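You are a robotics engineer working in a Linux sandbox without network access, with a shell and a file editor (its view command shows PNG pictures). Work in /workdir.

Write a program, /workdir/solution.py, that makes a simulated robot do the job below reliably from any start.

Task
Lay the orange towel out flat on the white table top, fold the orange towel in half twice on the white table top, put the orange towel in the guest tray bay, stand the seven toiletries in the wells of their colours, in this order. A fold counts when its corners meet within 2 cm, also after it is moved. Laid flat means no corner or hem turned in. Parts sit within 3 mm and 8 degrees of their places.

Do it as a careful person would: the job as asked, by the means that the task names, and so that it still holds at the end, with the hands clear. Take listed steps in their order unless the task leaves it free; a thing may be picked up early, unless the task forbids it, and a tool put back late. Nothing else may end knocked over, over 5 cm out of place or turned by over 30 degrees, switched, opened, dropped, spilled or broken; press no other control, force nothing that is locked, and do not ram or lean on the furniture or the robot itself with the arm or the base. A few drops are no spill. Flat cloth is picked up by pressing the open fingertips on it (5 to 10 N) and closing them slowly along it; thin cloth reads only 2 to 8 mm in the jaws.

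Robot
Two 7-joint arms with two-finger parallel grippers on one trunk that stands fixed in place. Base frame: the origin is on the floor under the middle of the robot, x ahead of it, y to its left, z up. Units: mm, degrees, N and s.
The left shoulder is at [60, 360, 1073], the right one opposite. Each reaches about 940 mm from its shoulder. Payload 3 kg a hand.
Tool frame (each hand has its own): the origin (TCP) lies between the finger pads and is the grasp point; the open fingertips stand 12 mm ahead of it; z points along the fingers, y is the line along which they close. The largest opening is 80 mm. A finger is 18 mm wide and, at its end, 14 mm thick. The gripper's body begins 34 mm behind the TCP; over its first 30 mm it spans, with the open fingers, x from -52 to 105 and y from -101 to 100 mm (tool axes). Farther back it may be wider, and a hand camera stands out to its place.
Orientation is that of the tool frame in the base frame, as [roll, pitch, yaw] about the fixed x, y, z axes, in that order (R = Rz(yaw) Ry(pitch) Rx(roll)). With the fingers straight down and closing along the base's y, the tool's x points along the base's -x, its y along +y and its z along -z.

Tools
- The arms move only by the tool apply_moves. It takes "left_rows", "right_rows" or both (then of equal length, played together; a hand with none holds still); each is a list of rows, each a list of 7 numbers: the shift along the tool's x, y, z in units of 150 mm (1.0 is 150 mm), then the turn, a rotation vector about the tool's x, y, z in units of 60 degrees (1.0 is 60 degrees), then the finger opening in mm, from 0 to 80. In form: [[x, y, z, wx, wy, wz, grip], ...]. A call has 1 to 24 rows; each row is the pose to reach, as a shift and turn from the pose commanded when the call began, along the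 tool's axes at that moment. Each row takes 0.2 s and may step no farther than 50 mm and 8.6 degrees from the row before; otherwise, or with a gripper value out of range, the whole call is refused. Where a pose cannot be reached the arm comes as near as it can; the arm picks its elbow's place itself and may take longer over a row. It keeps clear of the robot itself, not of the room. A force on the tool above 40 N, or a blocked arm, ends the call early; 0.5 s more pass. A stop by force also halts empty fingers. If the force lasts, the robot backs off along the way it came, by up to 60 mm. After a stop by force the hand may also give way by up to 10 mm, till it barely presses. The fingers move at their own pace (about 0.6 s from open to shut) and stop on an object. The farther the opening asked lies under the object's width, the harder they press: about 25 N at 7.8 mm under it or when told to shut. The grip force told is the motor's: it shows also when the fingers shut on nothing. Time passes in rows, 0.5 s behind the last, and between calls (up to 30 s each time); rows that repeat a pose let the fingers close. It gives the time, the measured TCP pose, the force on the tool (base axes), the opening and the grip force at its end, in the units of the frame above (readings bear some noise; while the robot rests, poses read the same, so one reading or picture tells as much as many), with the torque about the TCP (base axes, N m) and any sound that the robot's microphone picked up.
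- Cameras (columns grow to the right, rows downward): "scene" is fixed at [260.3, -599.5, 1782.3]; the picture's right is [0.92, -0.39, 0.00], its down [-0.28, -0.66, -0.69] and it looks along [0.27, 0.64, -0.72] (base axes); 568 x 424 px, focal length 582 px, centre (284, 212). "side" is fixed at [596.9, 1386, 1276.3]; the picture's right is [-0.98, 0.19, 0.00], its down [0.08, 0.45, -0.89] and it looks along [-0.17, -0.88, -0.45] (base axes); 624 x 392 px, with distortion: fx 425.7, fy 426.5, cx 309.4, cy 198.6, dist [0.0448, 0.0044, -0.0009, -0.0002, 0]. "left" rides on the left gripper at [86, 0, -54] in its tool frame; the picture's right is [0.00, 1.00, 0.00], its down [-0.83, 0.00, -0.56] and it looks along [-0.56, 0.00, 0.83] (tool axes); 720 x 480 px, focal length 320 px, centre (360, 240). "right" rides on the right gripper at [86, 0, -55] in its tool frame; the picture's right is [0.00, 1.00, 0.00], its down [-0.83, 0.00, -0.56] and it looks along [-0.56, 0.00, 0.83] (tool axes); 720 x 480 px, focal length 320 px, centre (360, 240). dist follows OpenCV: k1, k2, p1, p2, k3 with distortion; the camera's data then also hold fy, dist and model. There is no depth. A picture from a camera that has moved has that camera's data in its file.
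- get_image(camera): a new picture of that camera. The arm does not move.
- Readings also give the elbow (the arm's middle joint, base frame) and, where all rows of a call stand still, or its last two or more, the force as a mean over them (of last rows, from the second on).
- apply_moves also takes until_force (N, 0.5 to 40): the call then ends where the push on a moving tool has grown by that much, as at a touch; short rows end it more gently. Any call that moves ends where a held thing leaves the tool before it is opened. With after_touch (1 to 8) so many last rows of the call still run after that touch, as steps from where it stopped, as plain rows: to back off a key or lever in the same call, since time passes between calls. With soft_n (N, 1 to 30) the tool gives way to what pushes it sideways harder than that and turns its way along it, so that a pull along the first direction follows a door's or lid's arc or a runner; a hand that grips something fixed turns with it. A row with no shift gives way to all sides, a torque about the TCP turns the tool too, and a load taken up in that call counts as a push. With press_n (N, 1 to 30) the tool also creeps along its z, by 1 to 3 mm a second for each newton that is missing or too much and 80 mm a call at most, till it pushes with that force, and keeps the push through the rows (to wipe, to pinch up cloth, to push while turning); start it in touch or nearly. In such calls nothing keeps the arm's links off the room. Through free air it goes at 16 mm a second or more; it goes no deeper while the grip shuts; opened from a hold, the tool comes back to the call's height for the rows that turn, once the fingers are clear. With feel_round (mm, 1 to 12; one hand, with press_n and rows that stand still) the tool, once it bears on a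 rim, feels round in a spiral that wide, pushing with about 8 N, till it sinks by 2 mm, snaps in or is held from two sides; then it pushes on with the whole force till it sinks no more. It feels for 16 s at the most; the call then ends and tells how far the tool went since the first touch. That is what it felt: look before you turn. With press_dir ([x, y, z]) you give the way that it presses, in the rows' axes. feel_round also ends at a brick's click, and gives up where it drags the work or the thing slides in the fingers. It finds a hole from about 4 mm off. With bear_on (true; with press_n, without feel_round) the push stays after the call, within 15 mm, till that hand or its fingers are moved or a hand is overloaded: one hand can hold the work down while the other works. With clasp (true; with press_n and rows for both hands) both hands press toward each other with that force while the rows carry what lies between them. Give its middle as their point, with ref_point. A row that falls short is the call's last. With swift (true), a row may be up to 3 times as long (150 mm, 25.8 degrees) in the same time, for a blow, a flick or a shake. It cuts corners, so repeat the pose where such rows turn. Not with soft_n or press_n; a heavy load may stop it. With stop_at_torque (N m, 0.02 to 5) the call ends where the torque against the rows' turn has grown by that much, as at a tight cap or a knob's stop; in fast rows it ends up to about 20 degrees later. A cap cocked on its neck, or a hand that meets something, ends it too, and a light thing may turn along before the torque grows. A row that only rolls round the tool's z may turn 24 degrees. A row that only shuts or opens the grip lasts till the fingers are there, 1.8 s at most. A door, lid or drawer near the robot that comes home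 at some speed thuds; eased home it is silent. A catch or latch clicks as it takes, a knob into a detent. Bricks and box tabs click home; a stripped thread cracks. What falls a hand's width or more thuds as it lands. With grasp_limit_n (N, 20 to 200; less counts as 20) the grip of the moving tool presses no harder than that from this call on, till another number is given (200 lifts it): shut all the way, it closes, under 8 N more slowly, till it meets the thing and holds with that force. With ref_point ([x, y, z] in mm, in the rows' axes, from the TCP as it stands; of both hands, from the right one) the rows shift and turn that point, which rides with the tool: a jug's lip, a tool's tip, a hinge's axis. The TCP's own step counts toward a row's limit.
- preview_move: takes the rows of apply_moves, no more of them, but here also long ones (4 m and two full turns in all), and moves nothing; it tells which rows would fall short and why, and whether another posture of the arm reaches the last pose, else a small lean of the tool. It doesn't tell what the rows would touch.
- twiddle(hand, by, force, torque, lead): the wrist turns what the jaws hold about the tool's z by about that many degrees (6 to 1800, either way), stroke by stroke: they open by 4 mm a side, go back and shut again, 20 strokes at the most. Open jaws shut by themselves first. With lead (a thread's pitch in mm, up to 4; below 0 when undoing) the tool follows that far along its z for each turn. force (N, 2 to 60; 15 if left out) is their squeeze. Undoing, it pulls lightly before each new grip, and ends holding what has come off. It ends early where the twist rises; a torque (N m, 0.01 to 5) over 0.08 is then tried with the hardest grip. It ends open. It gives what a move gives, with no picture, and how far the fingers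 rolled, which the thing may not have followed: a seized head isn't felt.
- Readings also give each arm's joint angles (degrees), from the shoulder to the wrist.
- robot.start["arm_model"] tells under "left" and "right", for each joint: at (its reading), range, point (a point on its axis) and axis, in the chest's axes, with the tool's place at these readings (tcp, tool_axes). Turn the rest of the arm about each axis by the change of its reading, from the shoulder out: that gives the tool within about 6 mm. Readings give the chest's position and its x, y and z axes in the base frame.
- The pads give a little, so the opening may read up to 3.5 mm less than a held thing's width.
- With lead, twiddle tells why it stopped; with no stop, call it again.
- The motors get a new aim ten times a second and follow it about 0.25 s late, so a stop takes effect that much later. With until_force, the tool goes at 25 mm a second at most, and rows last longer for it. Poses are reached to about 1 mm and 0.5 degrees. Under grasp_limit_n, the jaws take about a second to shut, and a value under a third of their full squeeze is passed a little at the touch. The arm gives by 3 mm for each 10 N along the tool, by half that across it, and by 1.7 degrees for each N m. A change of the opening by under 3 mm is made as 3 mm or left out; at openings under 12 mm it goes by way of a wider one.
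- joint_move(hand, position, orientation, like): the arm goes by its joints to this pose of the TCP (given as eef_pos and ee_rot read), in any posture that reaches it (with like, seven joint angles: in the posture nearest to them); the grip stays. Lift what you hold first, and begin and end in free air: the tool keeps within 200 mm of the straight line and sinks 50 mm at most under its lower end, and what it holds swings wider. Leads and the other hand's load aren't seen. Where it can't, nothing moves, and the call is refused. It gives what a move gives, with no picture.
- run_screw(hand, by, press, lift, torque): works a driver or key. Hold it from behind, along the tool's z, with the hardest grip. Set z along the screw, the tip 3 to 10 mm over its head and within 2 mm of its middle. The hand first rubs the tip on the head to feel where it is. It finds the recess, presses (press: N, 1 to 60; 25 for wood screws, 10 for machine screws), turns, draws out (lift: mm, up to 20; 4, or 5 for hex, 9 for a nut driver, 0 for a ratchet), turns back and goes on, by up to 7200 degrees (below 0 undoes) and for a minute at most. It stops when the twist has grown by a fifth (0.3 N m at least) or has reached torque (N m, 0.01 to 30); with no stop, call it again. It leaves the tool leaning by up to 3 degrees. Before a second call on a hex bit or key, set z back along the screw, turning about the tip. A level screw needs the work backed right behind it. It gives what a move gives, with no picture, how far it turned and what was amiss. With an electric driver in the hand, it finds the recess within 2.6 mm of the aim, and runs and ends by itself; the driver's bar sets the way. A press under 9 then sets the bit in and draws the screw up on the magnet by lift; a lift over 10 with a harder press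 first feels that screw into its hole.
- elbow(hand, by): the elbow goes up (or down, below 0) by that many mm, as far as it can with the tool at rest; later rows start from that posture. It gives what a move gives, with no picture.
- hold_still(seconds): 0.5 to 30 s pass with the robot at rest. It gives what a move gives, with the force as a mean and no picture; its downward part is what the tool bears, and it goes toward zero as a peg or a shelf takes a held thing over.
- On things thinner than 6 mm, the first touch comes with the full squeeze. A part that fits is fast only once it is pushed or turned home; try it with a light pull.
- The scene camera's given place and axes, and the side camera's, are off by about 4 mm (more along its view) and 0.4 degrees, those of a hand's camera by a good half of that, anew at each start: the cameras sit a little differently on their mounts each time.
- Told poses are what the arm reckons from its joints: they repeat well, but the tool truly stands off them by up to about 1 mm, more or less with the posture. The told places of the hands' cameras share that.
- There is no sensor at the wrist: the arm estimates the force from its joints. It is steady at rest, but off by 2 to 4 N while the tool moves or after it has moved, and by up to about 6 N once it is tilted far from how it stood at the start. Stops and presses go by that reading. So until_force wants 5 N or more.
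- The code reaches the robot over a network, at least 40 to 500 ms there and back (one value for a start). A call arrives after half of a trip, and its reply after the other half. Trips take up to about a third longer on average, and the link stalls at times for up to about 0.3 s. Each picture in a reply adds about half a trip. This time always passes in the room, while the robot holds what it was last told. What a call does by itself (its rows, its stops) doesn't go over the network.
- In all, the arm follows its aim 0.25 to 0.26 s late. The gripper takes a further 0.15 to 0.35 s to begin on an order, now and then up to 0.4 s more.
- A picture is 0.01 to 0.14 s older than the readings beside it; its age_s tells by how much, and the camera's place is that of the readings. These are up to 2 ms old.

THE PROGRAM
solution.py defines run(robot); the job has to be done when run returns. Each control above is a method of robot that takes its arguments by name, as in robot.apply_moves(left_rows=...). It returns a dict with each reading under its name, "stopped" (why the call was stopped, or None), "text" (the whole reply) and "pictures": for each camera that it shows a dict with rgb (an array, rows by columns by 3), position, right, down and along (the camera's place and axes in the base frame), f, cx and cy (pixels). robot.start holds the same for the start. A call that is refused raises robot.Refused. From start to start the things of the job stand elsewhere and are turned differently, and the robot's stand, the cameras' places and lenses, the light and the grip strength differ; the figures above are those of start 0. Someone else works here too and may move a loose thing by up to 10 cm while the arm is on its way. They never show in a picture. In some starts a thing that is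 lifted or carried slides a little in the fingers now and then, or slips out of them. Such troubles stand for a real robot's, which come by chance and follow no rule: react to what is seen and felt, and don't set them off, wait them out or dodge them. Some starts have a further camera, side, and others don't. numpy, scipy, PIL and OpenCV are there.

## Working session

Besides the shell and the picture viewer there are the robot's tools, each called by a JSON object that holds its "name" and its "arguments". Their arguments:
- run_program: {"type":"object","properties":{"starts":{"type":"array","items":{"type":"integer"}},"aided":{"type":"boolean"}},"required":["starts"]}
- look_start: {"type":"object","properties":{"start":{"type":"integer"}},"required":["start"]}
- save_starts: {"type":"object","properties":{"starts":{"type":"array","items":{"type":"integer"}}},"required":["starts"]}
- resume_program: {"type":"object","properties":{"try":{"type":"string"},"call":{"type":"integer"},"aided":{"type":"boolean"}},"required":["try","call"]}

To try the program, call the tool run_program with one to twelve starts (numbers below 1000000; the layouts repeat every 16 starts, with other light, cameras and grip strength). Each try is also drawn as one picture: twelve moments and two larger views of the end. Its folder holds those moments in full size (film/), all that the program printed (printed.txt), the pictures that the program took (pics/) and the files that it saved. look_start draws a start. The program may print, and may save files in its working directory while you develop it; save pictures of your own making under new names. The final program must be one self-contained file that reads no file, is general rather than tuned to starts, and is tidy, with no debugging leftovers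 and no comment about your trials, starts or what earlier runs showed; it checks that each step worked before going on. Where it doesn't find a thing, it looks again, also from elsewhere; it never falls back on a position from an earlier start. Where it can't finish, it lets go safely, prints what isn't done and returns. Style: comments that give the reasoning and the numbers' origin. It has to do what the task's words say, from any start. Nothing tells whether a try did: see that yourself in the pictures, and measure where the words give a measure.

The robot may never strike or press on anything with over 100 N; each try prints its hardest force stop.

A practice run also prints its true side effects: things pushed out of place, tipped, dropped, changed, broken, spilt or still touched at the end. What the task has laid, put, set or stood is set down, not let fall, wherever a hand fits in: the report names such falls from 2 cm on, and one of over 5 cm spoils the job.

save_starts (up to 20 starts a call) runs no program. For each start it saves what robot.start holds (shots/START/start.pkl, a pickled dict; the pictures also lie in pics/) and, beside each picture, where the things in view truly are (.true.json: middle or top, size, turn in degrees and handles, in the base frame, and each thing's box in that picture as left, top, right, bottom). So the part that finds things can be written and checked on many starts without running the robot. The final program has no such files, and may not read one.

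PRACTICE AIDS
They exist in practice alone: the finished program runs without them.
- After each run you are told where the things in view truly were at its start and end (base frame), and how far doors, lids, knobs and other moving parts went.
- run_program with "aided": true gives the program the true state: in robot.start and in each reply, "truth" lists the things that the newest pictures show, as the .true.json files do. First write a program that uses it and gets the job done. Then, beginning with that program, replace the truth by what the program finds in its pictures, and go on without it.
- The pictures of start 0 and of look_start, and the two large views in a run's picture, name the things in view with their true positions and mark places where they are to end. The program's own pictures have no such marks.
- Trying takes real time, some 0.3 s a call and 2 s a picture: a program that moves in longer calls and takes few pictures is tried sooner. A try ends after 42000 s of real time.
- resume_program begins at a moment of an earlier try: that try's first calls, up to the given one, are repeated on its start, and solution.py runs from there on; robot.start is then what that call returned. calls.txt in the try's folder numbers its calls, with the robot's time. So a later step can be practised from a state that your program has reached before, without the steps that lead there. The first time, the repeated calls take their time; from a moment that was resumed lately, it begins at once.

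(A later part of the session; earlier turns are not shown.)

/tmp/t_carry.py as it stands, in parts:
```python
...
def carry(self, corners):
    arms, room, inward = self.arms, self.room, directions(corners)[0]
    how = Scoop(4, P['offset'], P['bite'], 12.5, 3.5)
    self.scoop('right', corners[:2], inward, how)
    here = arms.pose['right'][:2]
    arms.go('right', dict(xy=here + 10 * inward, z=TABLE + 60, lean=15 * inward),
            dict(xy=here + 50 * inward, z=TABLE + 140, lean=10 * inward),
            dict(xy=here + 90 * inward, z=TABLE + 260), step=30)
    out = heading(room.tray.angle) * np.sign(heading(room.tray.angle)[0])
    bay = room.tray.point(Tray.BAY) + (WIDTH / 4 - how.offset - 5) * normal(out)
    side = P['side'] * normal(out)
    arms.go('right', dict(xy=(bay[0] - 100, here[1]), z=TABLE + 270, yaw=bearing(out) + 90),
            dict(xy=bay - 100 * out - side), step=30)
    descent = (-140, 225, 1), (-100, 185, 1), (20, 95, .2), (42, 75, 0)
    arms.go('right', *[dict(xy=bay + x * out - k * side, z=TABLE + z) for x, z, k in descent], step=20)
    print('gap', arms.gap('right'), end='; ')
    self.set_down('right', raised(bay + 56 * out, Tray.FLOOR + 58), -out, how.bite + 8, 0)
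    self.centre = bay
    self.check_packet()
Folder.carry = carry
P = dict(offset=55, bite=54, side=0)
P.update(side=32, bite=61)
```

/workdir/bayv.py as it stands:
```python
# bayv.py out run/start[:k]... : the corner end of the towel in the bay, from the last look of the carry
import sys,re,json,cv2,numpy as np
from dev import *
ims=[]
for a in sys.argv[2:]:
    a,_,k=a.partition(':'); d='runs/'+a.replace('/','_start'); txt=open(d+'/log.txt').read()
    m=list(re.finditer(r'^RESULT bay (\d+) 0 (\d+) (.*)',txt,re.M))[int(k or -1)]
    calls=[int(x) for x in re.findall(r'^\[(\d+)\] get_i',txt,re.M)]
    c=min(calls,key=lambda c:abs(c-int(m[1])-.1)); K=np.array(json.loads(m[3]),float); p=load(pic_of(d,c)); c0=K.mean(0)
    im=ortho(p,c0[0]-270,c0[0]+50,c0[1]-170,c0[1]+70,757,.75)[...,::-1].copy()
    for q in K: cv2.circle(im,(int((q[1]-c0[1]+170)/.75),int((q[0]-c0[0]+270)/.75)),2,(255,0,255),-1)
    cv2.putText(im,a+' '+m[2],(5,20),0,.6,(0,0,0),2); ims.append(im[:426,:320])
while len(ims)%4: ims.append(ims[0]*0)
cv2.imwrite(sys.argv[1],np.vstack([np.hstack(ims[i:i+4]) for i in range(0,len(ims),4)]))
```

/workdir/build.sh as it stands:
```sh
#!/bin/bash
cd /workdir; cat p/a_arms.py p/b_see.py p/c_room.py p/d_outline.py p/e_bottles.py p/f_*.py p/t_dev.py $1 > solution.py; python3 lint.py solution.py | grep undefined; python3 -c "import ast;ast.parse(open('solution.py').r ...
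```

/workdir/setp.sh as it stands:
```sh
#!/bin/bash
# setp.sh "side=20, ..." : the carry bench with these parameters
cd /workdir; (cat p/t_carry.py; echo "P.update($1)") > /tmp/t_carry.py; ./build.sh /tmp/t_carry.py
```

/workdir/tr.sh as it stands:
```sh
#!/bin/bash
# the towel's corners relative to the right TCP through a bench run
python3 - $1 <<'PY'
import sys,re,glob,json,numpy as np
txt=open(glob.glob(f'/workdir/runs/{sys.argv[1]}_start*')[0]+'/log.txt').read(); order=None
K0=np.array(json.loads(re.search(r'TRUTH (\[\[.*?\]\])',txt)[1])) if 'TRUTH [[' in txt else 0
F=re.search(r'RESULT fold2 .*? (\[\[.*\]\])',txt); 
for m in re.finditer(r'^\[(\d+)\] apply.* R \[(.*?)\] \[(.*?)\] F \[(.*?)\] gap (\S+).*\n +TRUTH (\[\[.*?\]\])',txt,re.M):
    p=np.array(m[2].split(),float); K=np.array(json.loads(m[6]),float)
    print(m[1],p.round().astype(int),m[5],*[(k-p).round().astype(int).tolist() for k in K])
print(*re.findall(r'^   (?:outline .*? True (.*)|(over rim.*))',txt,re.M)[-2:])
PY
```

{"name": "resume_program", "arguments": {"try": "059_start126", "call": 114, "aided": true}}

```text
start 126: the program ran to its end; ended at 313 s after 17 calls; force stops 0; side effects: none; picture: runs/063_start126/film.png
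truly, at the start (base frame, mm): orange towel middle [461.0, 124.0, 762.0], its own corners [[398.0, 102.0, 743.0], [449.0, 6.0, 746.0], [574.0, 244.0, 744.0], [373.0, 146.0, 753.0]], 26% lying open; white table top top [565.0, -10.0, 740.0], turned -90.0 degrees; guest tray bay top [440.0, -268.0, 746.0], turned -90.0 degrees; green shampoo miniature middle [760.0, -66.0, 782.0], turned 88.0 degrees; yellow conditioner miniature middle [741.0, -126.0, 782.0], turned 91.0 degrees; blue shower gel miniature middle [643.0, -218.0, 777.0], turned 143.0 degrees; pink body lotion miniature middle [821.0, -288.0, 777.0], turned 35.0 degrees; purple bath foam miniature middle [754.0, -478.0, 785.0], turned 65.0 degrees; white hand wash miniature middle [696.0, -399.0, 779.0], turned -58.0 degrees; red face cream pot middle [679.0, -484.0, 765.0], turned 37.0 degrees; hand towel middle [832.0, -56.0, 965.0], its own corners [[837.0, -196.0, 828.0], [844.0, 84.0, 835.0], [824.0, 76.0, 853.0], [824.0, -194.0, 859.0]], 8% lying open; bamboo guest tray middle [440.0, -300.0, 753.0], turned -90.0 degrees
truly, at the end (base frame, mm): orange towel middle [435.0, -280.0, 764.0], its own corners [[543.0, -205.0, 749.0], [520.0, -217.0, 749.0], [548.0, -205.0, 761.0], [555.0, -211.0, 749.0]], 25% lying open; white table top top [565.0, -10.0, 740.0], turned -90.0 degrees; guest tray bay top [440.0, -268.0, 746.0], turned -90.0 degrees; green shampoo miniature middle [760.0, -66.0, 782.0], turned 88.0 degrees; yellow conditioner miniature middle [741.0, -126.0, 782.0], turned 91.0 degrees; blue shower gel miniature middle [714.0, -249.0, 777.0], turned 133.0 degrees; pink body lotion miniature middle [821.0, -288.0, 777.0], turned 35.0 degrees; purple bath foam miniature middle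 [754.0, -478.0, 785.0], turned 65.0 degrees; white hand wash miniature middle [696.0, -399.0, 779.0], turned -58.0 degrees; red face cream pot middle [679.0, -484.0, 765.0], turned 37.0 degrees; bamboo guest tray middle [440.0, -300.0, 753.0], turned -90.0 degrees; folded pyjama top middle [487.0, 743.0, 771.0], turned -89.0 degrees; folded pyjama top middle [490.0, 747.0, 750.0], turned -91.0 degrees; hand towel middle [832.0, -56.0, 965.0], its own corners [[837.0, -196.0, 828.0], [844.0, 84.0, 835.0], [824.0, 76.0, 853.0], [824.0, -194.0, 859.0]], 8% lying open
fold2 (+2 -1)(-3 +6)(-1 -1) =9; gap 9.6; bay (+12 +23)(+6 +35)(+12 +28) =36;
```

{"name": "resume_program", "arguments": {"try": "059_start124", "call": 146, "aided": true}}

```text
start 124: the program ran to its end; ended at 427 s after 17 calls; force stops 0; side effects: none; picture: runs/064_start124/film.png
truly, at the start (base frame, mm): orange towel middle [539.0, 75.0, 762.0], its own corners [[493.0, 35.0, 743.0], [581.0, -29.0, 745.0], [590.0, 216.0, 744.0], [442.0, 21.0, 763.0]], 25% lying open; white table top top [665.0, -60.0, 740.0], turned -90.0 degrees; guest tray bay top [540.0, -318.0, 746.0], turned -90.0 degrees; green shampoo miniature middle [674.0, -573.0, 782.0], turned 14.0 degrees; yellow conditioner miniature middle [757.0, -154.0, 782.0], turned 55.0 degrees; blue shower gel miniature middle [686.0, -147.0, 777.0], turned -107.0 degrees; pink body lotion miniature middle [743.0, -497.0, 777.0], turned 142.0 degrees; purple bath foam miniature middle [905.0, -315.0, 785.0], turned 106.0 degrees; white hand wash miniature middle [944.0, -400.0, 779.0], turned -50.0 degrees; red face cream pot middle [791.0, -253.0, 765.0], turned -125.0 degrees; hand towel middle [932.0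, -105.0, 965.0], its own corners [[937.0, -246.0, 828.0], [944.0, 35.0, 835.0], [924.0, 27.0, 853.0], [924.0, -244.0, 859.0]], 8% lying open
truly, at the end (base frame, mm): orange towel middle [547.0, -326.0, 758.0], its own corners [[655.0, -251.0, 770.0], [665.0, -252.0, 759.0], [658.0, -248.0, 755.0], [655.0, -243.0, 749.0]], 26% lying open; white table top top [665.0, -60.0, 740.0], turned -90.0 degrees; guest tray bay top [540.0, -318.0, 746.0], turned -90.0 degrees; green shampoo miniature middle [674.0, -573.0, 782.0], turned 14.0 degrees; yellow conditioner miniature middle [757.0, -154.0, 782.0], turned 55.0 degrees; blue shower gel miniature middle [686.0, -147.0, 777.0], turned -107.0 degrees; pink body lotion miniature middle [743.0, -497.0, 777.0], turned 142.0 degrees; purple bath foam miniature middle [905.0, -315.0, 785.0], turned 106.0 degrees; white hand wash miniature middle [944.0, -400.0, 779.0], turned -50.0 degrees; red face cream pot middle [791.0, -253.0, 765.0], turned -125.0 degrees; bamboo guest tray middle [540.0, -350.0, 753.0], turned -90.0 degrees; folded pyjama top middle [587.0, 693.0, 771.0], turned -89.0 degrees; folded pyjama top middle [590.0, 698.0, 750.0], turned -91.0 degrees; hand towel middle [932.0, -105.0, 965.0], its own corners [[937.0, -246.0, 828.0], [944.0, 35.0, 835.0], [924.0, 27.0, 853.0], [924.0, -244.0, 859.0]], 8% lying open
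fold2 (+1 +4)(-2 +9)(-4 +0) =9; gap 12.2; bay (-5 +3)(-9 +10)(-8 +0) =13;
```

```bash
cd /workdir; ./tr.sh 063; ./tr.sh 064; grep "^\[[4-9]\]\|^   end" runs/063_start126/log.txt | cut -c1-170; ls runs/063_start126/ runs/063_start126/pics runs/063_start126/film
```

```text
6 [559  69 764] 77.0 [49, -17, -16] [47, -18, -21] [45, -17, 5] [43, -24, -11]
7 [561  95 761] 21.5 [32, -31, -1] [31, -19, -11] [38, -3, 39] [27, -32, 2]
8 [561  96 762] 12.2 [34, -26, -1] [31, -15, -9] [38, -1, 43] [28, -28, 2]
9 [564 186 999] 10.0 [37, -23, 2] [28, -23, -9] [40, 11, 38] [31, -25, 4]
10 [ 339 -256 1010] 9.6 [21, 39, 7] [21, 32, -10] [-12, 38, 37] [24, 32, 9]
11 [ 338 -285 1010] 9.6 [20, 39, 6] [20, 32, -10] [-14, 38, 36] [24, 32, 8]
12 [ 481 -254  815] 9.6 [21, 40, 4] [13, 36, -29] [-11, 38, 38] [25, 30, 8]
13 [ 500 -254  816] 9.6 [21, 39, 5] [12, 36, -29] [-12, 37, 38] [24, 31, 8]
14 [ 530 -254  817] 68.8 [13, 49, -68] [-10, 37, -68] [18, 49, -56] [25, 43, -68]
('[([324.0, -366.0], 98, 1.7), ([558.0, -333.0], 93, 1.4), ([549.0, -205.0], 103, 1.0), ([318.0, -209.0], 101, 1.4)]', '') ('', 'over rim [-30.2  -7. ] width 132.65')
6 [618  18 764] 77.0 [45, -14, 6] [47, -23, -10] [50, -18, -14] [49, -14, -20]
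7 [619  44 762] 21.3 [42, -10, 36] [34, -31, 2] [38, -31, -4] [35, -30, -14]
8 [619  45 763] 15.0 [41, -1, 40] [35, -28, 4] [38, -27, -2] [37, -25, -10]
9 [ 618  135 1000] 12.9 [40, 17, 37] [39, -23, 7] [43, -21, 2] [39, -24, -6]
10 [ 440 -307 1010] 12.2 [-13, 39, 36] [18, 44, 6] [18, 46, 0] [20, 46, -10]
11 [ 439 -336 1009] 12.2 [-12, 39, 36] [19, 44, 6] [18, 46, 0] [20, 46, -10]
12 [ 582 -304  815] 12.2 [-13, 39, 36] [18, 45, 4] [16, 47, -1] [20, 46, -12]
13 [ 602 -304  816] 12.2 [-13, 39, 35] [18, 44, 4] [16, 47, -2] [20, 46, -12]
14 [ 630 -304  816] 69.3 [25, 53, -46] [35, 52, -57] [28, 56, -61] [25, 61, -67]
('[([431.0, -411.0], 93, 1.6), ([668.0, -402.0], 78, 1.4), ([665.0, -250.0], 91, 3.2), ([424.0, -251.0], 91, 1.2)]', '') ('', 'over rim [-31. -13.] width 155.15')
[4] apply 1s t=282.6  R [560.1  67.2 890.5] [172.  -0. 178.] F [ 0.6  1.1 -0.4] gap 77.0 [ 13  33  29 107 -14  40  49] 
[5] get_i 0s t=None {'camera': 'right'} 
   end [[466.0, 57.0], [613.0, 42.0]] [[12.0, 7.0], [-2.0, -2.0]]
[6] apply 3s t=285.0  R [559.1  69.1 763.6] [172.   0. 178.] F [-0.2 -0.3  0.9] gap 77.0 [ 18  47  22 103 -21  29  53] 
[7] apply 15s t=289.2  R [560.6  94.7 760.9] [166.  -0. 178.] F [ 0.4 -1.3  7. ] gap 21.5 [ 16  50  26 102 -19  23  51] 
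[8] apply 11s t=291.6  R [560.6  96.2 762.3] [165.   0. 177.] F [ 0.1 -1.   9.4] gap 12.2 [ 16  50  26 102 -19  23  51] 
[9] apply 14s t=294.2  R [563.7 185.9 998.8] [180.  -0. 178.] F [ 0.  -1.1 -1.4] gap 10.0 [ 30  43  26  70 -18  72  58] 
runs/063_start126/:
calls.txt
film
film.png
log.txt
o_003.jpg
o_005.jpg
o_017.jpg
pics
printed.txt
solution.py

runs/063_start126/film:
00_0s.png
01_23s.png
02_46s.png
03_66s.png
04_89s.png
05_108s.png
06_130s.png
07_160s.png
08_191s.png
09_226s.png
10_266s.png
11_313s.png

runs/063_start126/pics:
145_right.json
145_right.png
149_right.json
149_right.png
151_right.json
151_right.png
164_right.json
164_right.png
```

```bash
cd /workdir && sed -i "s/Scoop(4, P\['offset'\], P\['bite'\], 12.5, 3.5)/Scoop(4, P['offset'], P['bite'], P['step'], P['push'])/; s/^P = dict(offset=55, bite=54, side=0)/P = dict(offset=55, bite=61, side=32, step=12.5, push=3.5)/" p/t_carry.py && ./setp.sh "offset=66"
```

```text
(no output)
```

{"name": "resume_program", "arguments": {"try": "059_start126", "call": 114, "aided": true}}

```text
start 126: the program ran to its end; ended at 315 s after 18 calls; force stops 0; side effects: none; picture: runs/065_start126/film.png
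truly, at the start (base frame, mm): orange towel middle [461.0, 124.0, 762.0], its own corners [[398.0, 102.0, 743.0], [449.0, 6.0, 746.0], [574.0, 244.0, 744.0], [373.0, 146.0, 753.0]], 26% lying open; white table top top [565.0, -10.0, 740.0], turned -90.0 degrees; guest tray bay top [440.0, -268.0, 746.0], turned -90.0 degrees; green shampoo miniature middle [760.0, -66.0, 782.0], turned 88.0 degrees; yellow conditioner miniature middle [741.0, -126.0, 782.0], turned 91.0 degrees; blue shower gel miniature middle [643.0, -218.0, 777.0], turned 143.0 degrees; pink body lotion miniature middle [821.0, -288.0, 777.0], turned 35.0 degrees; purple bath foam miniature middle [754.0, -478.0, 785.0], turned 65.0 degrees; white hand wash miniature middle [696.0, -399.0, 779.0], turned -58.0 degrees; red face cream pot middle [679.0, -484.0, 765.0], turned 37.0 degrees; hand towel middle [832.0, -56.0, 965.0], its own corners [[837.0, -196.0, 828.0], [844.0, 84.0, 835.0], [824.0, 76.0, 853.0], [824.0, -194.0, 859.0]], 8% lying open; bamboo guest tray middle [440.0, -300.0, 753.0], turned -90.0 degrees
truly, at the end (base frame, mm): orange towel middle [444.0, -282.0, 761.0], its own corners [[537.0, -193.0, 755.0], [529.0, -190.0, 749.0], [549.0, -197.0, 774.0], [551.0, -197.0, 756.0]], 26% lying open; white table top top [565.0, -10.0, 740.0], turned -90.0 degrees; guest tray bay top [440.0, -268.0, 746.0], turned -90.0 degrees; green shampoo miniature middle [760.0, -66.0, 782.0], turned 88.0 degrees; yellow conditioner miniature middle [741.0, -126.0, 782.0], turned 91.0 degrees; blue shower gel miniature middle [714.0, -249.0, 777.0], turned 133.0 degrees; pink body lotion miniature middle [821.0, -288.0, 777.0], turned 35.0 degrees; purple bath foam miniature middle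 [754.0, -478.0, 785.0], turned 65.0 degrees; white hand wash miniature middle [696.0, -399.0, 779.0], turned -58.0 degrees; red face cream pot middle [679.0, -484.0, 765.0], turned 37.0 degrees; bamboo guest tray middle [440.0, -300.0, 753.0], turned -90.0 degrees; folded pyjama top middle [487.0, 743.0, 771.0], turned -89.0 degrees; folded pyjama top middle [490.0, 747.0, 750.0], turned -91.0 degrees; hand towel middle [832.0, -56.0, 965.0], its own corners [[837.0, -196.0, 828.0], [844.0, 84.0, 835.0], [824.0, 76.0, 853.0], [824.0, -194.0, 859.0]], 8% lying open
fold2 (+2 -1)(-3 +6)(-1 -1) =9; gap 11.8; bay (-3 +8)(-7 +22)(-7 +20) =23;
```

{"name": "resume_program", "arguments": {"try": "059_start123", "call": 115, "aided": true}}

```text
start 123: the program ran to its end; ended at 320 s after 17 calls; force stops 0; side effects: none; picture: runs/066_start123/film.png
truly, at the start (base frame, mm): orange towel middle [479.0, 156.0, 759.0], its own corners [[443.0, 102.0, 743.0], [538.0, 50.0, 747.0], [512.0, 309.0, 744.0], [312.0, 180.0, 744.0]], 33% lying open; white table top top [615.0, -60.0, 740.0], turned -90.0 degrees; guest tray bay top [490.0, -318.0, 746.0], turned -90.0 degrees; green shampoo miniature middle [599.0, -561.0, 782.0], turned 118.0 degrees; yellow conditioner miniature middle [744.0, -356.0, 782.0], turned 34.0 degrees; blue shower gel miniature middle [877.0, -425.0, 777.0], turned 70.0 degrees; pink body lotion miniature middle [846.0, -256.0, 777.0], turned -168.0 degrees; purple bath foam miniature middle [680.0, -150.0, 785.0], turned -50.0 degrees; white hand wash miniature middle [732.0, 16.0, 779.0], turned -22.0 degrees; red face cream pot middle [699.0, -80.0, 765.0], turned 75.0 degrees
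truly, at the end (base frame, mm): orange towel middle [503.0, -331.0, 759.0], its own corners [[620.0, -259.0, 749.0], [620.0, -265.0, 756.0], [613.0, -261.0, 761.0], [613.0, -253.0, 769.0]], 26% lying open; white table top top [615.0, -60.0, 740.0], turned -90.0 degrees; guest tray bay top [490.0, -318.0, 746.0], turned -90.0 degrees; green shampoo miniature middle [599.0, -561.0, 782.0], turned 118.0 degrees; yellow conditioner miniature middle [744.0, -356.0, 782.0], turned 34.0 degrees; blue shower gel miniature middle [877.0, -425.0, 777.0], turned 70.0 degrees; pink body lotion miniature middle [846.0, -256.0, 777.0], turned -168.0 degrees; purple bath foam miniature middle [680.0, -150.0, 785.0], turned -50.0 degrees; white hand wash miniature middle [764.0, -179.0, 779.0], turned -12.0 degrees; red face cream pot middle [794.0, -89.0, 765.0], turned 35.0 degrees; bamboo guest tray middle [490.0, -350.0, 753.0], turned -90.0 degrees; folded pyjama top middle [537.0, 693.0, 771.0], turned -89.0 degrees; folded pyjama top middle [540.0, 697.0, 750.0], turned -91.0 degrees; hand towel middle [882.0, -106.0, 965.0], its own corners [[887.0, -246.0, 828.0], [894.0, 34.0, 835.0], [874.0, 26.0, 853.0], [874.0, -244.0, 859.0]], 8% lying open
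fold2 (+1 -6)(-1 -7)(+3 -6) =7; gap 11.9; bay (-6 +0)(-2 -7)(+6 -7) =14;
```

{"name": "resume_program", "arguments": {"try": "059_start124", "call": 146, "aided": true}}

```text
start 124: the program ran to its end; ended at 427 s after 17 calls; force stops 0; side effects: none; picture: runs/067_start124/film.png
truly, at the start (base frame, mm): orange towel middle [539.0, 75.0, 762.0], its own corners [[493.0, 35.0, 743.0], [581.0, -29.0, 745.0], [590.0, 216.0, 744.0], [442.0, 21.0, 763.0]], 25% lying open; white table top top [665.0, -60.0, 740.0], turned -90.0 degrees; guest tray bay top [540.0, -318.0, 746.0], turned -90.0 degrees; green shampoo miniature middle [674.0, -573.0, 782.0], turned 14.0 degrees; yellow conditioner miniature middle [757.0, -154.0, 782.0], turned 55.0 degrees; blue shower gel miniature middle [686.0, -147.0, 777.0], turned -107.0 degrees; pink body lotion miniature middle [743.0, -497.0, 777.0], turned 142.0 degrees; purple bath foam miniature middle [905.0, -315.0, 785.0], turned 106.0 degrees; white hand wash miniature middle [944.0, -400.0, 779.0], turned -50.0 degrees; red face cream pot middle [791.0, -253.0, 765.0], turned -125.0 degrees; hand towel middle [932.0, -105.0, 965.0], its own corners [[937.0, -246.0, 828.0], [944.0, 35.0, 835.0], [924.0, 27.0, 853.0], [924.0, -244.0, 859.0]], 8% lying open
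truly, at the end (base frame, mm): orange towel middle [551.0, -332.0, 758.0], its own corners [[651.0, -246.0, 771.0], [660.0, -247.0, 759.0], [653.0, -245.0, 755.0], [652.0, -244.0, 749.0]], 26% lying open; white table top top [665.0, -60.0, 740.0], turned -90.0 degrees; guest tray bay top [540.0, -318.0, 746.0], turned -90.0 degrees; green shampoo miniature middle [674.0, -573.0, 782.0], turned 14.0 degrees; yellow conditioner miniature middle [757.0, -154.0, 782.0], turned 55.0 degrees; blue shower gel miniature middle [686.0, -147.0, 777.0], turned -107.0 degrees; pink body lotion miniature middle [743.0, -497.0, 777.0], turned 142.0 degrees; purple bath foam miniature middle [905.0, -315.0, 785.0], turned 106.0 degrees; white hand wash miniature middle [944.0, -400.0, 779.0], turned -50.0 degrees; red face cream pot middle [791.0, -253.0, 765.0], turned -125.0 degrees; bamboo guest tray middle [540.0, -350.0, 753.0], turned -90.0 degrees; folded pyjama top middle [587.0, 693.0, 771.0], turned -89.0 degrees; folded pyjama top middle [590.0, 698.0, 750.0], turned -91.0 degrees; hand towel middle [932.0, -105.0, 965.0], its own corners [[937.0, -246.0, 828.0], [944.0, 35.0, 835.0], [924.0, 27.0, 853.0], [924.0, -244.0, 859.0]], 8% lying open
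fold2 (+1 +4)(-2 +9)(-4 +0) =9; gap 12.2; bay (-1 +1)(-3 +8)(-2 -1) =9;
```

```bash
cd /workdir && ./tr.sh 065; grep "^\[[7-9]\]\|^\[1[0-5]\]" runs/065_start126/log.txt | cut -c1-200; ./tr.sh 067; python3 bayv.py /tmp/v.png 065/126 063/126 066/123 067/124
```

```text
7 [551  96 763] 22.2 [48, -35, -2] [39, -38, -14] [53, -16, 34] [38, -38, -1]
8 [550  96 761] 22.2 [48, -35, -2] [40, -37, -14] [53, -16, 35] [38, -38, -1]
9 [550  99 764] 14.1 [46, -31, 3] [36, -34, -7] [49, 3, 43] [39, -33, 2]
10 [551 187 999] 12.6 [52, -23, 5] [45, -30, -3] [52, 24, 35] [44, -28, 6]
11 [ 339 -241 1008] 11.8 [21, 55, 3] [31, 44, -3] [-23, 50, 36] [26, 47, 4]
12 [ 339 -297 1008] 11.8 [20, 55, 3] [30, 44, -4] [-23, 50, 36] [25, 47, 4]
13 [ 481 -265  814] 11.8 [17, 56, 2] [34, 34, -16] [-16, 52, 35] [27, 47, 3]
14 [ 500 -265  814] 11.8 [18, 55, 4] [34, 32, -16] [-17, 52, 36] [27, 46, 4]
15 [ 529 -265  815] 68.8 [8, 72, -60] [0, 75, -66] [20, 68, -41] [22, 68, -59]
('[([335.0, -377.0], 90, 1.8), ([569.0, -347.0], 82, 1.0), ([553.0, -194.0], 94, 2.4), ([323.0, -217.0], 99, 1.6)]', '') ('', 'over rim [-29.3   2.8] width 156.48')
[7] apply 17s t=290.0  R [550.7  96.  762.8] [165.  -0. 178.] F [-0.4  0.2  3.5] gap 22.2 [ 16  50  26 104 -19  23  51] row 18 (right hand): the held thing left the tool
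[8] apply 3s t=290.8  R [550.3  96.3 760.9] [165.   0. 178.] F [ 0.5 -1.9  9.1] gap 22.2 [ 16  50  25 104 -19  22  52] 
[9] apply 9s t=292.6  R [549.8  98.7 763.6] [165.   0. 178.] F [-1.2  0.4 12.7] gap 14.1 [ 17  49  26 104 -19  22  51] 
[10] apply 14s t=295.4  R [550.8 187.3 998.8] [180.   0. 178.] F [-1.3 -0.4 -0.7] gap 12.6 [ 31  40  25  74 -17  70  58] 
[11] apply 26s t=301.0  R [ 339.  -240.7 1008.2] [179.  -0. -90.] F [ 0.1 -0.6 -1.7] gap 11.8 [  5 -42  19 165  15  59 -79] 
[12] apply 5s t=302.0  R [ 338.8 -297.3 1008.2] [178.  -0. -90.] F [-0.9  0.1 -2.3] gap 11.8 [  0 -46  14 167  11  60 -87] 
[13] apply 22s t=306.8  R [ 481.1 -265.   813.6] [-180.    0.  -90.] F [-0.5 -1.3 -1.2] gap 11.8 [ -4  13  14 150 -11  17 -69] 
[14] apply 4s t=307.6  R [ 500.3 -265.   814.3] [-180.    0.  -90.] F [-1.2 -0.2 -0.5] gap 11.8 [ -4  15  14 146 -11  19 -70] 
[15] apply 6s t=309.4  R [ 529.3 -265.1  815.4] [180.  -0. -90.] F [-0.9  0.1 -2. ] gap 68.8 [ -4  18  14 141 -12  22 -70] 
7 [607  44 761] 21.7 [51, -22, 33] [37, -41, -1] [44, -41, -6] [42, -38, -16]
8 [607  46 763] 15.7 [52, -16, 36] [39, -38, 0] [43, -38, -7] [41, -36, -13]
9 [606 136 999] 12.9 [53, 26, 35] [47, -31, 6] [53, -29, 2] [48, -33, -4]
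10 [ 441 -291 1012] 12.2 [-22, 51, 35] [25, 52, 2] [24, 56, -3] [29, 52, -10]
11 [ 441 -346 1011] 12.2 [-21, 51, 35] [25, 51, 3] [23, 55, -2] [29, 51, -8]
12 [ 583 -315  816] 12.2 [-21, 52, 35] [24, 52, -1] [20, 57, -4] [24, 54, -15]
13 [ 603 -316  817] 12.2 [-21, 52, 35] [25, 51, 1] [21, 57, -2] [28, 52, -11]
14 [ 631 -315  817] 68.9 [20, 69, -46] [29, 68, -58] [22, 70, -62] [21, 71, -68]
('[([441.0, -426.0], 90, 1.6), ([678.0, -398.0], 80, 1.2), ([657.0, -243.0], 90, 1.5), ([420.0, -271.0], 94, 1.7)]', '') ('', 'over rim [-21.   2.] width 154.93')
```

View /tmp/v.png

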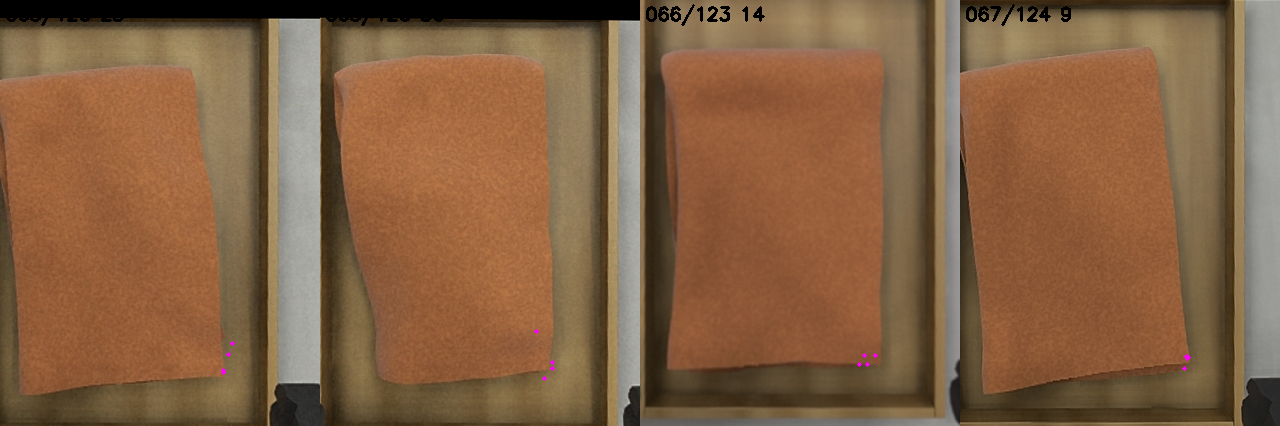

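```bash
cd /workdir && for d in $(ls -d runs/0[2-4]*_start* | awk -F_ '!s[$1]++'); do r=${d#runs/}; u=$(grep -h "P.update" $d/solution.py 2>/dev/null | tail -1 | sed 's/^ *//' | cut -c1-110); res=$(grep -h "^RESULT \(bay\|fold2\)" $d/log.txt 2>/dev/null | awk '{printf "%s=%s ", $2, $5}'); [ -n "$res" ] && echo "$r $u | $res"; done; grep -n "def carry" -A32 runs/040_start*/solution.py | cut -c1-170 | head -50
```

```text
036_start54  | fold2=26 bay=30 
037_start58  | fold2=21 
038_start50  | fold2=25 bay=28 
039_start50  | fold2=26 bay=218 
040_start57 P.update(step4=14.5, push4=8) | fold2=17 
041_start54 P.update(step4=14.5, push4=8) | fold2=13 
042_start50  | fold2=13 bay=14 
043_start48  | fold2=13 fold2=9 bay=7 
044_start64  | fold2=14 bay=16 
045_start72  | fold2=13 bay=23 
1053:    def carry(self, hand, *way, **options):
1054-        arms, bottle = self.arms, self.bottle
1055-        if arms.go(hand, *way, least_gap=bottle and self.width - 3, **options) != 'slipped':
1056-            return
1057-        self.width, self.hang = arms.gap(hand), bottle.height + 8
1058-        if self.width < bottle.cap:     # otherwise the fingers have caught it again by its cap
1059-            self.room.upset.add(bottle.name)
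1060-            self.let_go(80)
1061-        raise Trouble('a bottle slipped in the fingers')
1062-
1063-    def low_way(self, goal):
1064-        """Poses that take the held bottle to the goal round the other things rather than high over them."""
1065-        arms, room, start = self.arms, self.room, self.arms.pose[self.hand]
1066-        # How low hand and bottle reach within each distance of the TCP, whatever their yaw.
1067-        corners = hand_corners(lifted(start, 0, 2 * self.bottle.radius)) - start[:3]
1068-        shape = np.linspace(corners[:, :, None], corners[:, None], 6).reshape(-1, 3)
1069-        shape = np.vstack([shape, [self.bottle.radius, 0, -self.hang]])
1070-        distances = np.arange(0, 330., 5)
1071-        lowest = np.array([shape[np.hypot(*shape[:, :2].T) + 14 > d, 2].min(initial=500) for d in distances])
1072-        places = room.places(12, 0)
1073-        xy, floor = places[..., :2].reshape(-1, 2), places[..., 2].ravel()
1074-        things = np.vstack([room.obstacles(), raised(xy, np.maximum(floor, Tray.RIM))[floor > TABLE]])
1075-        height = np.full(len(xy), TABLE + self.hang)
1076-        for thing in things:
1077-            height = np.maximum(height, thing[2] - np.interp(np.hypot(*(xy - thing[:2]).T), distances, lowest))
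1078-        # Height costs; so do the limits of the arm's reach, and places where a fallen bottle would be hard to get.
1079-        reach = np.linalg.norm(xy - SHOULDER[self.hand][:2], axis=1)
1080-        cramped = np.maximum(np.abs(reach - 540) - 230 + 3.6 * abs(self.pitch), 0)     # 3.6: the wrist's shift per degree
1081-        space = np.minimum.reduce([spatial.cKDTree(things[:, :2]).query(xy)[0], xy[:, 0] - room.near,
1082-                                   xy[:, 1] - room.right, room.left - xy[:, 1], room.far - 100 - xy[:, 0]])
1083-        cost = 1 + (height - TABLE - self.hang) / 20 + np.maximum(80 - space, 0) / 25 + cramped / 8
1084-        pairs = spatial.cKDTree(xy).query_pairs(28, output_type='ndarray').T
1085-        graph = sparse.coo_matrix((cost[pairs].sum(0) * np.linalg.norm(xy[pairs[0]] - xy[pairs[1]], axis=1), pairs),
--
1724:    def carry(self, corners):
1725-        """Takes the packet by its open end, which keeps its corners together, and lays it in the bay."""
1726-        arms, room, inward = self.arms, self.room, directions(corners)[0]
1727-        offset, bite = P['off4'], P['bite4']
1728-        room.find_tray()
1729-        self.scoop('right', corners[:2], inward, offset, bite, 4)
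1730-        here = arms.pose['right'][:2]
1731-        arms.go('right', dict(xy=here + 10 * inward, z=TABLE + 60, lean=15 * inward),
1732-                dict(xy=here + 50 * inward, z=TABLE + 140, lean=10 * inward), dict(xy=here + 90 * inward, z=TABLE + 260), step=30)
1733-        out = heading(room.tray.angle) * np.sign(heading(room.tray.angle)[0])
1734-        bay = room.tray.point(Tray.BAY) - 8 * out + (WIDTH / 4 - offset) * normal(out)
1735-        # The way leads along the table's near side, where no bottles stand.
1736-        arms.go('right', dict(xy=(bay[0] - 100, here[1]), z=TABLE + 270, yaw=bearing(out) + 90), dict(xy=bay - 100 * out), step=30)
1737-        arms.go('right', *[dict(xy=bay + x * out, z=TABLE + z) for x, z in ((-135, 225), (-100, 185), (25, 70))], step=20)
1738-        self.set_down('right', raised(bay + (112 - bite) * out, Tray.FLOOR + P['z4']), -out, bite + 14, 11)
1739-        self.centre = bay
```

```bash
cd /workdir && for d in $(ls -d runs/04[0-9]*_start* runs/05[0-3]*_start* | awk -F_ '!s[$1]++'); do r=${d#runs/}; res=$(grep -h "^RESULT \(bay\|fold2\|fail\)" $d/log.txt 2>/dev/null | awk '{printf "%s=%s ", $2, $5}'); echo "$r | $res | $(grep -h "^P = \|P.update" $d/solution.py | tail -2 | tr '\n' ' ' | cut -c1-200) $(grep -h "self.set_down('right'" $d/solution.py | sed 's/^ *//' | cut -c20-130)"; done; cat p/t_rel.py | head -20
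```

```text
040_start57 | fold2=17 fail=17  | P = dict(push2=3, push4=3, step2=5.5, step4=11.5, off2=60, bite2=42, short=3, z2=22, shear=8, off4=64, bite4=54, z4=20)     P.update(step4=14.5, push4=8)  t', raised(bay + (112 - bite) * out, Tray.FLOOR + P['z4']), -out, bite + 14, 11)
041_start54 | fold2=13 fail=21  | P = dict(push2=3, push4=3, step2=5.5, step4=11.5, off2=60, bite2=42, short=3, z2=22, shear=8, off4=64, bite4=54, z4=20)     P.update(step4=14.5, push4=8)  t', raised(bay + (112 - bite) * out, Tray.FLOOR + P['z4']), -out, bite + 14, 11)
042_start50 | fold2=13 bay=14  | P = dict(push2=3, push4=3.5, step2=5.5, step4=12.5, off2=55, bite2=42, short=3, z2=22, shear=4, off4=55, bite4=54, z4=22, end4=126)  t', raised(bay + (P['end4'] - bite) * out, Tray.FLOOR + P['z4']), -out, bite + 8, 11)
043_start48 | fold2=13 fail=13 fold2=9 bay=7  | P = dict(push2=3, push4=3.5, step2=5.5, step4=12.5, off2=55, bite2=42, short=5, wide=6, z2=22, shear=4, off4=55, bite4=54, z4=22, end4=126)  t', raised(bay + (P['end4'] - bite) * out, Tray.FLOOR + P['z4']), -out, bite + 8, 11)
044_start64 | fold2=14 bay=16  | P = dict(push2=3, push4=3.5, step2=5.5, step4=12.5, off2=55, bite2=42, short=0, wide=5, drag=30, right=4, z2=22, shear=4, off4=55, bite4=54, z4=22, end4=138)  t', raised(bay + (P['end4'] - bite) * out, Tray.FLOOR + P['z4']), -out, bite + 8, 11)
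045_start72 | fold2=13 bay=23  | P = dict(push2=3, push4=3.5, step2=5.5, step4=12.5, off2=55, bite2=42, short=0, wide=5, right=4, z2=22, shear=4, off4=55, bite4=54, z4=22, end4=126)  t', raised(bay + (P['end4'] - bite) * out, Tray.FLOOR + P['z4']), -out, bite + 8, 11)
046_start72 |  | P = dict(push2=3, push4=3.5, step2=5.5, step4=12.5, off2=55, bite2=42, short=0, wide=5, right=4, z2=22, shear=4, off4=55, bite4=54, z4=22, end4=126)  t', raised(bay + (P['end4'] - bite) * out, Tray.FLOOR + P['z4']), -out, bite + 8, 11)
047_start72 |  | P = dict(push2=3, push4=3.5, step2=5.5, step4=12.5, off2=55, bite2=42, short=0, wide=5, right=4, z2=22, shear=4, off4=55, bite4=54, z4=22, end4=126)  t', raised(bay + (P['end4'] - bite) * out, Tray.FLOOR + P['z4']), -out, bite + 8, 11)
048_start72 |  | P = dict(push2=3, push4=3.5, step2=5.5, step4=12.5, off2=55, bite2=42, short=0, wide=5, right=4, z2=22, shear=4, off4=55, bite4=54, z4=22, end4=126)  t', raised(bay + (P['end4'] - bite) * out, Tray.FLOOR + P['z4']), -out, bite + 8, 11)
049_start72 |  | P = dict(push2=3, push4=3.5, step2=5.5, step4=12.5, off2=55, bite2=42, short=0, wide=5, right=4, z2=22, shear=4, off4=55, bite4=54, z4=22, end4=126)  t', raised(bay + (P['end4'] - bite) * out, Tray.FLOOR + P['z4']), -out, bite + 8, 11)
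050_start72 |  | P = dict(push2=3, push4=3.5, step2=5.5, step4=12.5, off2=55, bite2=42, short=0, wide=5, right=4, z2=22, shear=4, off4=55, bite4=54, z4=22, end4=126)  t', raised(bay + (P['end4'] - bite) * out, Tray.FLOOR + P['z4']), -out, bite + 8, 11)
051_start78 |  | P = dict(push2=3, push4=3.5, step2=5.5, step4=12.5, off2=55, bite2=42, short=0, wide=5, right=4, z2=22, shear=4, off4=55, bite4=54, z4=22, end4=126)  t', raised(bay + (P['end4'] - bite) * out, Tray.FLOOR + P['z4']), -out, bite + 8, 11)
052_start80 | fold2=14 bay=16  | P = dict(push2=3, push4=3.5, step2=5.5, step4=12.5, off2=55, bite2=42, short=0, wide=8, right=11, z2=22, shear=3, off4=55, bite4=54, z4=58, end4=56)  t', raised(bay + P['end4'] * out, Tray.FLOOR + P['z4']), -out, bite + 8, 0)
053_start85 |  | P = dict(push2=3, push4=3.5, step2=5.5, step4=12.5, off2=55, bite2=42, short=-2, wide=2, right=6, z2=22, shear=5, off4=55, bite4=54, z4=58, end4=56)  t', raised(bay + P['end4'] * out, Tray.FLOOR + P['z4']), -out, bite + 8, 0)

def run(robot):
    SPY[0] = spy = Spy(robot)
    arms = Arms(spy); arms.pose['right'][6] = 0
    out = heading(arms.pose['right'][3] - 90); bay = arms.pose['right'][:2] + 100 * out
    f = Folder.__new__(Folder); f.arms = arms; f.used = []
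    K0 = np.array(spy.truth['orange towel']['own_corners'])
    def state(tag):
        K = np.array(spy.truth['orange towel']['own_corners'], float)[ORDER]; p = arms.measured('right')[:3]
        print(tag, (p - [*bay, Tray.FLOOR]).round(), *['(%+d %+d %+d)' % tuple(v) for v in (K - [p[0], p[1], Tray.FLOOR]).round()])
    ORDER = np.argsort(K0[:, 2] - .3 * K0[:, 0])
    def pose(x, z, opening, step): return f.astride(raised(bay + x * out, Tray.FLOOR + z), -out, arms.pose['right'][3], opening, step)
    def shut(x, z, step): return lifted(pose(x, z, 12, step), 0, 0)
    def way(*marks, step=20): arms.go('right', *[dict(xy=bay + x * out, z=TABLE + z) for x, z in marks], step=step)
    exec(VARIANT)
    f.let_go('right', opening=arms.pose['right'][6]); state('end')
```

```bash
cd /workdir && ./setp.sh "offset=43, side=42"
```

```text
(no output)
```

{"name": "resume_program", "arguments": {"try": "059_start126", "call": 114, "aided": true}}

```text
start 126: the program ran to its end; ended at 313 s after 18 calls; force stops 0; side effects: none; picture: runs/068_start126/film.png
truly, at the start (base frame, mm): orange towel middle [461.0, 124.0, 762.0], its own corners [[398.0, 102.0, 743.0], [449.0, 6.0, 746.0], [574.0, 244.0, 744.0], [373.0, 146.0, 753.0]], 26% lying open; white table top top [565.0, -10.0, 740.0], turned -90.0 degrees; guest tray bay top [440.0, -268.0, 746.0], turned -90.0 degrees; green shampoo miniature middle [760.0, -66.0, 782.0], turned 88.0 degrees; yellow conditioner miniature middle [741.0, -126.0, 782.0], turned 91.0 degrees; blue shower gel miniature middle [643.0, -218.0, 777.0], turned 143.0 degrees; pink body lotion miniature middle [821.0, -288.0, 777.0], turned 35.0 degrees; purple bath foam miniature middle [754.0, -478.0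, 785.0], turned 65.0 degrees; white hand wash miniature middle [696.0, -399.0, 779.0], turned -58.0 degrees; red face cream pot middle [679.0, -484.0, 765.0], turned 37.0 degrees; hand towel middle [832.0, -56.0, 965.0], its own corners [[837.0, -196.0, 828.0], [844.0, 84.0, 835.0], [824.0, 76.0, 853.0], [824.0, -194.0, 859.0]], 8% lying open; bamboo guest tray middle [440.0, -300.0, 753.0], turned -90.0 degrees
truly, at the end (base frame, mm): orange towel middle [445.0, -271.0, 759.0], its own corners [[560.0, -201.0, 755.0], [558.0, -199.0, 749.0], [560.0, -198.0, 769.0], [567.0, -202.0, 760.0]], 26% lying open; white table top top [565.0, -10.0, 740.0], turned -90.0 degrees; guest tray bay top [440.0, -268.0, 746.0], turned -90.0 degrees; green shampoo miniature middle [760.0, -66.0, 782.0], turned 88.0 degrees; yellow conditioner miniature middle [741.0, -126.0, 782.0], turned 91.0 degrees; blue shower gel miniature middle [714.0, -249.0, 777.0], turned 133.0 degrees; pink body lotion miniature middle [821.0, -288.0, 777.0], turned 35.0 degrees; purple bath foam miniature middle [754.0, -478.0, 785.0], turned 65.0 degrees; white hand wash miniature middle [696.0, -399.0, 779.0], turned -58.0 degrees; red face cream pot middle [679.0, -484.0, 765.0], turned 37.0 degrees; bamboo guest tray middle [440.0, -300.0, 753.0], turned -90.0 degrees; folded pyjama top middle [487.0, 743.0, 771.0], turned -89.0 degrees; folded pyjama top middle [490.0, 747.0, 750.0], turned -91.0 degrees; hand towel middle [832.0, -56.0, 965.0], its own corners [[837.0, -196.0, 828.0], [844.0, 84.0, 835.0], [824.0, 76.0, 853.0], [824.0, -194.0, 859.0]], 8% lying open
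fold2 (+2 -1)(-3 +6)(-1 -1) =9; gap 11.8; bay (-2 +2)(-3 +9)(+1 +2) =9;
```

{"name": "resume_program", "arguments": {"try": "059_start123", "call": 115, "aided": true}}

```text
start 123: the program ran to its end; ended at 320 s after 17 calls; force stops 0; side effects: none; picture: runs/069_start123/film.png
truly, at the start (base frame, mm): orange towel middle [479.0, 156.0, 759.0], its own corners [[443.0, 102.0, 743.0], [538.0, 50.0, 747.0], [512.0, 309.0, 744.0], [312.0, 180.0, 744.0]], 33% lying open; white table top top [615.0, -60.0, 740.0], turned -90.0 degrees; guest tray bay top [490.0, -318.0, 746.0], turned -90.0 degrees; green shampoo miniature middle [599.0, -561.0, 782.0], turned 118.0 degrees; yellow conditioner miniature middle [744.0, -356.0, 782.0], turned 34.0 degrees; blue shower gel miniature middle [877.0, -425.0, 777.0], turned 70.0 degrees; pink body lotion miniature middle [846.0, -256.0, 777.0], turned -168.0 degrees; purple bath foam miniature middle [680.0, -150.0, 785.0], turned -50.0 degrees; white hand wash miniature middle [732.0, 16.0, 779.0], turned -22.0 degrees; red face cream pot middle [699.0, -80.0, 765.0], turned 75.0 degrees
truly, at the end (base frame, mm): orange towel middle [498.0, -322.0, 761.0], its own corners [[622.0, -268.0, 749.0], [622.0, -270.0, 755.0], [616.0, -272.0, 760.0], [617.0, -261.0, 766.0]], 25% lying open; white table top top [615.0, -60.0, 740.0], turned -90.0 degrees; guest tray bay top [490.0, -318.0, 746.0], turned -90.0 degrees; green shampoo miniature middle [599.0, -561.0, 782.0], turned 118.0 degrees; yellow conditioner miniature middle [744.0, -356.0, 782.0], turned 34.0 degrees; blue shower gel miniature middle [877.0, -425.0, 777.0], turned 70.0 degrees; pink body lotion miniature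 middle [846.0, -256.0, 777.0], turned -168.0 degrees; purple bath foam miniature middle [680.0, -150.0, 785.0], turned -50.0 degrees; white hand wash miniature middle [764.0, -179.0, 779.0], turned -12.0 degrees; red face cream pot middle [794.0, -89.0, 765.0], turned 35.0 degrees; bamboo guest tray middle [490.0, -350.0, 753.0], turned -90.0 degrees; folded pyjama top middle [537.0, 693.0, 771.0], turned -89.0 degrees; folded pyjama top middle [540.0, 697.0, 750.0], turned -91.0 degrees; hand towel middle [882.0, -106.0, 965.0], its own corners [[887.0, -246.0, 828.0], [894.0, 34.0, 835.0], [874.0, 26.0, 853.0], [874.0, -244.0, 859.0]], 8% lying open
fold2 (+1 -6)(-1 -7)(+3 -6) =7; gap 11.9; bay (-2 +0)(-4 -6)(+7 -5) =11;
```

{"name": "resume_program", "arguments": {"try": "059_start124", "call": 146, "aided": true}}

```text
start 124: the program ran to its end; ended at 428 s after 17 calls; force stops 0; side effects: none; picture: runs/070_start124/film.png
truly, at the start (base frame, mm): orange towel middle [539.0, 75.0, 762.0], its own corners [[493.0, 35.0, 743.0], [581.0, -29.0, 745.0], [590.0, 216.0, 744.0], [442.0, 21.0, 763.0]], 25% lying open; white table top top [665.0, -60.0, 740.0], turned -90.0 degrees; guest tray bay top [540.0, -318.0, 746.0], turned -90.0 degrees; green shampoo miniature middle [674.0, -573.0, 782.0], turned 14.0 degrees; yellow conditioner miniature middle [757.0, -154.0, 782.0], turned 55.0 degrees; blue shower gel miniature middle [686.0, -147.0, 777.0], turned -107.0 degrees; pink body lotion miniature middle [743.0, -497.0, 777.0], turned 142.0 degrees; purple bath foam miniature middle [905.0, -315.0, 785.0], turned 106.0 degrees; white hand wash miniature middle [944.0, -400.0, 779.0], turned -50.0 degrees; red face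 cream pot middle [791.0, -253.0, 765.0], turned -125.0 degrees; hand towel middle [932.0, -105.0, 965.0], its own corners [[937.0, -246.0, 828.0], [944.0, 35.0, 835.0], [924.0, 27.0, 853.0], [924.0, -244.0, 859.0]], 8% lying open
truly, at the end (base frame, mm): orange towel middle [526.0, -328.0, 765.0], its own corners [[650.0, -250.0, 763.0], [656.0, -252.0, 752.0], [644.0, -246.0, 749.0], [460.0, -402.0, 749.0]], 24% lying open; white table top top [665.0, -60.0, 740.0], turned -90.0 degrees; guest tray bay top [540.0, -318.0, 746.0], turned -90.0 degrees; green shampoo miniature middle [674.0, -573.0, 782.0], turned 14.0 degrees; yellow conditioner miniature middle [757.0, -154.0, 782.0], turned 55.0 degrees; blue shower gel miniature middle [686.0, -147.0, 777.0], turned -107.0 degrees; pink body lotion miniature middle [743.0, -497.0, 777.0], turned 142.0 degrees; purple bath foam miniature middle [905.0, -315.0, 785.0], turned 106.0 degrees; white hand wash miniature middle [944.0, -400.0, 779.0], turned -50.0 degrees; red face cream pot middle [791.0, -253.0, 765.0], turned -125.0 degrees; bamboo guest tray middle [540.0, -350.0, 753.0], turned -90.0 degrees; folded pyjama top middle [587.0, 693.0, 771.0], turned -89.0 degrees; folded pyjama top middle [590.0, 698.0, 750.0], turned -91.0 degrees; hand towel middle [932.0, -105.0, 965.0], its own corners [[937.0, -246.0, 828.0], [944.0, 35.0, 835.0], [924.0, 27.0, 853.0], [924.0, -244.0, 859.0]], 8% lying open
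fold2 (+1 +4)(-2 +9)(-4 +0) =9; gap 10.1; bay (+156 +184)(+150 +196)(+152 +190) =247;
```

```bash
cd /workdir && ./tr.sh 068; ./tr.sh 069; ./tr.sh 070; python3 bayv.py /tmp/v.png 068/126 069/123 070/124
```

```text
6 [570  68 763] 77.0 [38, -16, -14] [36, -17, -20] [34, -16, 6] [32, -23, -10]
7 [572  94 763] 22.6 [34, -17, -2] [33, -15, -12] [28, -12, 36] [29, -20, 0]
8 [572  94 761] 22.6 [33, -17, -2] [32, -16, -12] [28, -12, 36] [28, -21, 0]
9 [571  96 763] 14.4 [34, -14, 0] [34, -12, -10] [28, -6, 40] [29, -17, 2]
10 [572 186 998] 12.9 [36, -11, 1] [34, -12, -8] [28, 1, 39] [30, -14, 4]
11 [ 340 -255 1009] 12.2 [9, 37, 2] [13, 35, -9] [2, 27, 37] [13, 31, 3]
12 [ 340 -284 1009] 12.2 [9, 37, 2] [13, 35, -9] [2, 27, 37] [13, 31, 4]
13 [ 482 -242  814] 11.8 [11, 37, -1] [14, 35, -13] [3, 27, 37] [14, 31, 2]
14 [ 502 -242  815] 11.8 [12, 37, 0] [15, 35, -12] [2, 27, 37] [14, 30, 2]
15 [ 531 -241  815] 68.8 [29, 40, -60] [27, 42, -66] [29, 43, -46] [36, 39, -55]
('[([329.0, -354.0], 92, 2.0), ([565.0, -346.0], 90, 1.6), ([566.0, -196.0], 87, 1.3), ([328.0, -192.0], 97, 1.4)]', '') ('', 'over rim [-30.1 -20. ] width 149.94')
6 [594  11 763] 76.9 [32, -23, -20] [32, -17, -11] [31, -16, -6] [35, -17, 3]
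7 [594  37 761] 21.4 [26, -11, -11] [28, -15, -5] [26, -17, 24] [28, -14, 33]
8 [594  39 762] 12.9 [25, -10, -11] [27, -13, -4] [26, -16, 24] [28, -12, 34]
9 [ 591  128 1000] 12.2 [24, -15, -12] [27, -13, -2] [27, -9, 28] [29, -2, 36]
10 [ 391 -306 1009] 11.9 [15, 25, -8] [15, 27, -1] [10, 23, 30] [1, 27, 36]
11 [ 390 -334 1010] 11.9 [14, 25, -9] [14, 26, -1] [10, 23, 29] [0, 26, 35]
12 [ 534 -292  815] 11.9 [14, 25, -9] [14, 26, -1] [10, 22, 30] [0, 26, 35]
13 [ 553 -292  817] 11.9 [16, 26, -10] [15, 26, -1] [9, 23, 30] [1, 26, 35]
14 [ 581 -292  816] 69.0 [41, 24, -67] [41, 22, -61] [35, 20, -56] [36, 31, -50]
('[([378.0, -400.0], 83, 1.1), ([610.0, -384.0], 107, 2.0), ([621.0, -260.0], 94, 0.7), ([392.0, -233.0], 90, 1.5)]', '') ('', 'over rim [-25.  -21.1] width 130.05')
6 [628  16 763] 77.0 [34, -11, 7] [37, -20, -9] [40, -16, -14] [39, -12, -20]
7 [629  42 761] 22.0 [31, 0, 38] [31, -21, 5] [31, -22, -1] [29, -17, -8]
8 [629  44 762] 13.6 [29, -3, 39] [29, -18, 5] [30, -19, -1] [28, -10, -5]
9 [627 134 999] 10.1 [33, 5, 36] [32, -13, 3] [36, -15, -7] [-84, -34, -208]
10 [ 439 -305 1011] 10.1 [-5, 31, 35] [16, 32, 7] [18, 37, -5] [-10, -81, -215]
11 [ 439 -334 1010] 10.1 [-5, 31, 35] [16, 32, 7] [18, 37, -4] [0, -88, -213]
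12 [ 581 -292  815] 10.1 [-4, 31, 36] [16, 33, 7] [18, 38, -5] [-130, -113, -66]
13 [ 600 -292  817] 10.1 [-5, 32, 35] [16, 32, 7] [18, 38, -5] [-140, -110, -68]
14 [ 630 -292  816] 69.3 [20, 42, -53] [26, 40, -64] [14, 46, -67] [-170, -110, -67]
('[([436.0, -420.0], 88, 5.8), ([661.0, -371.0], 102, 1.7), ([650.0, -249.0], 92, 1.6), ([413.0, -260.0], 90, 2.0)]', '') ('', 'over rim [-26.  -2.] width 127.19')
```

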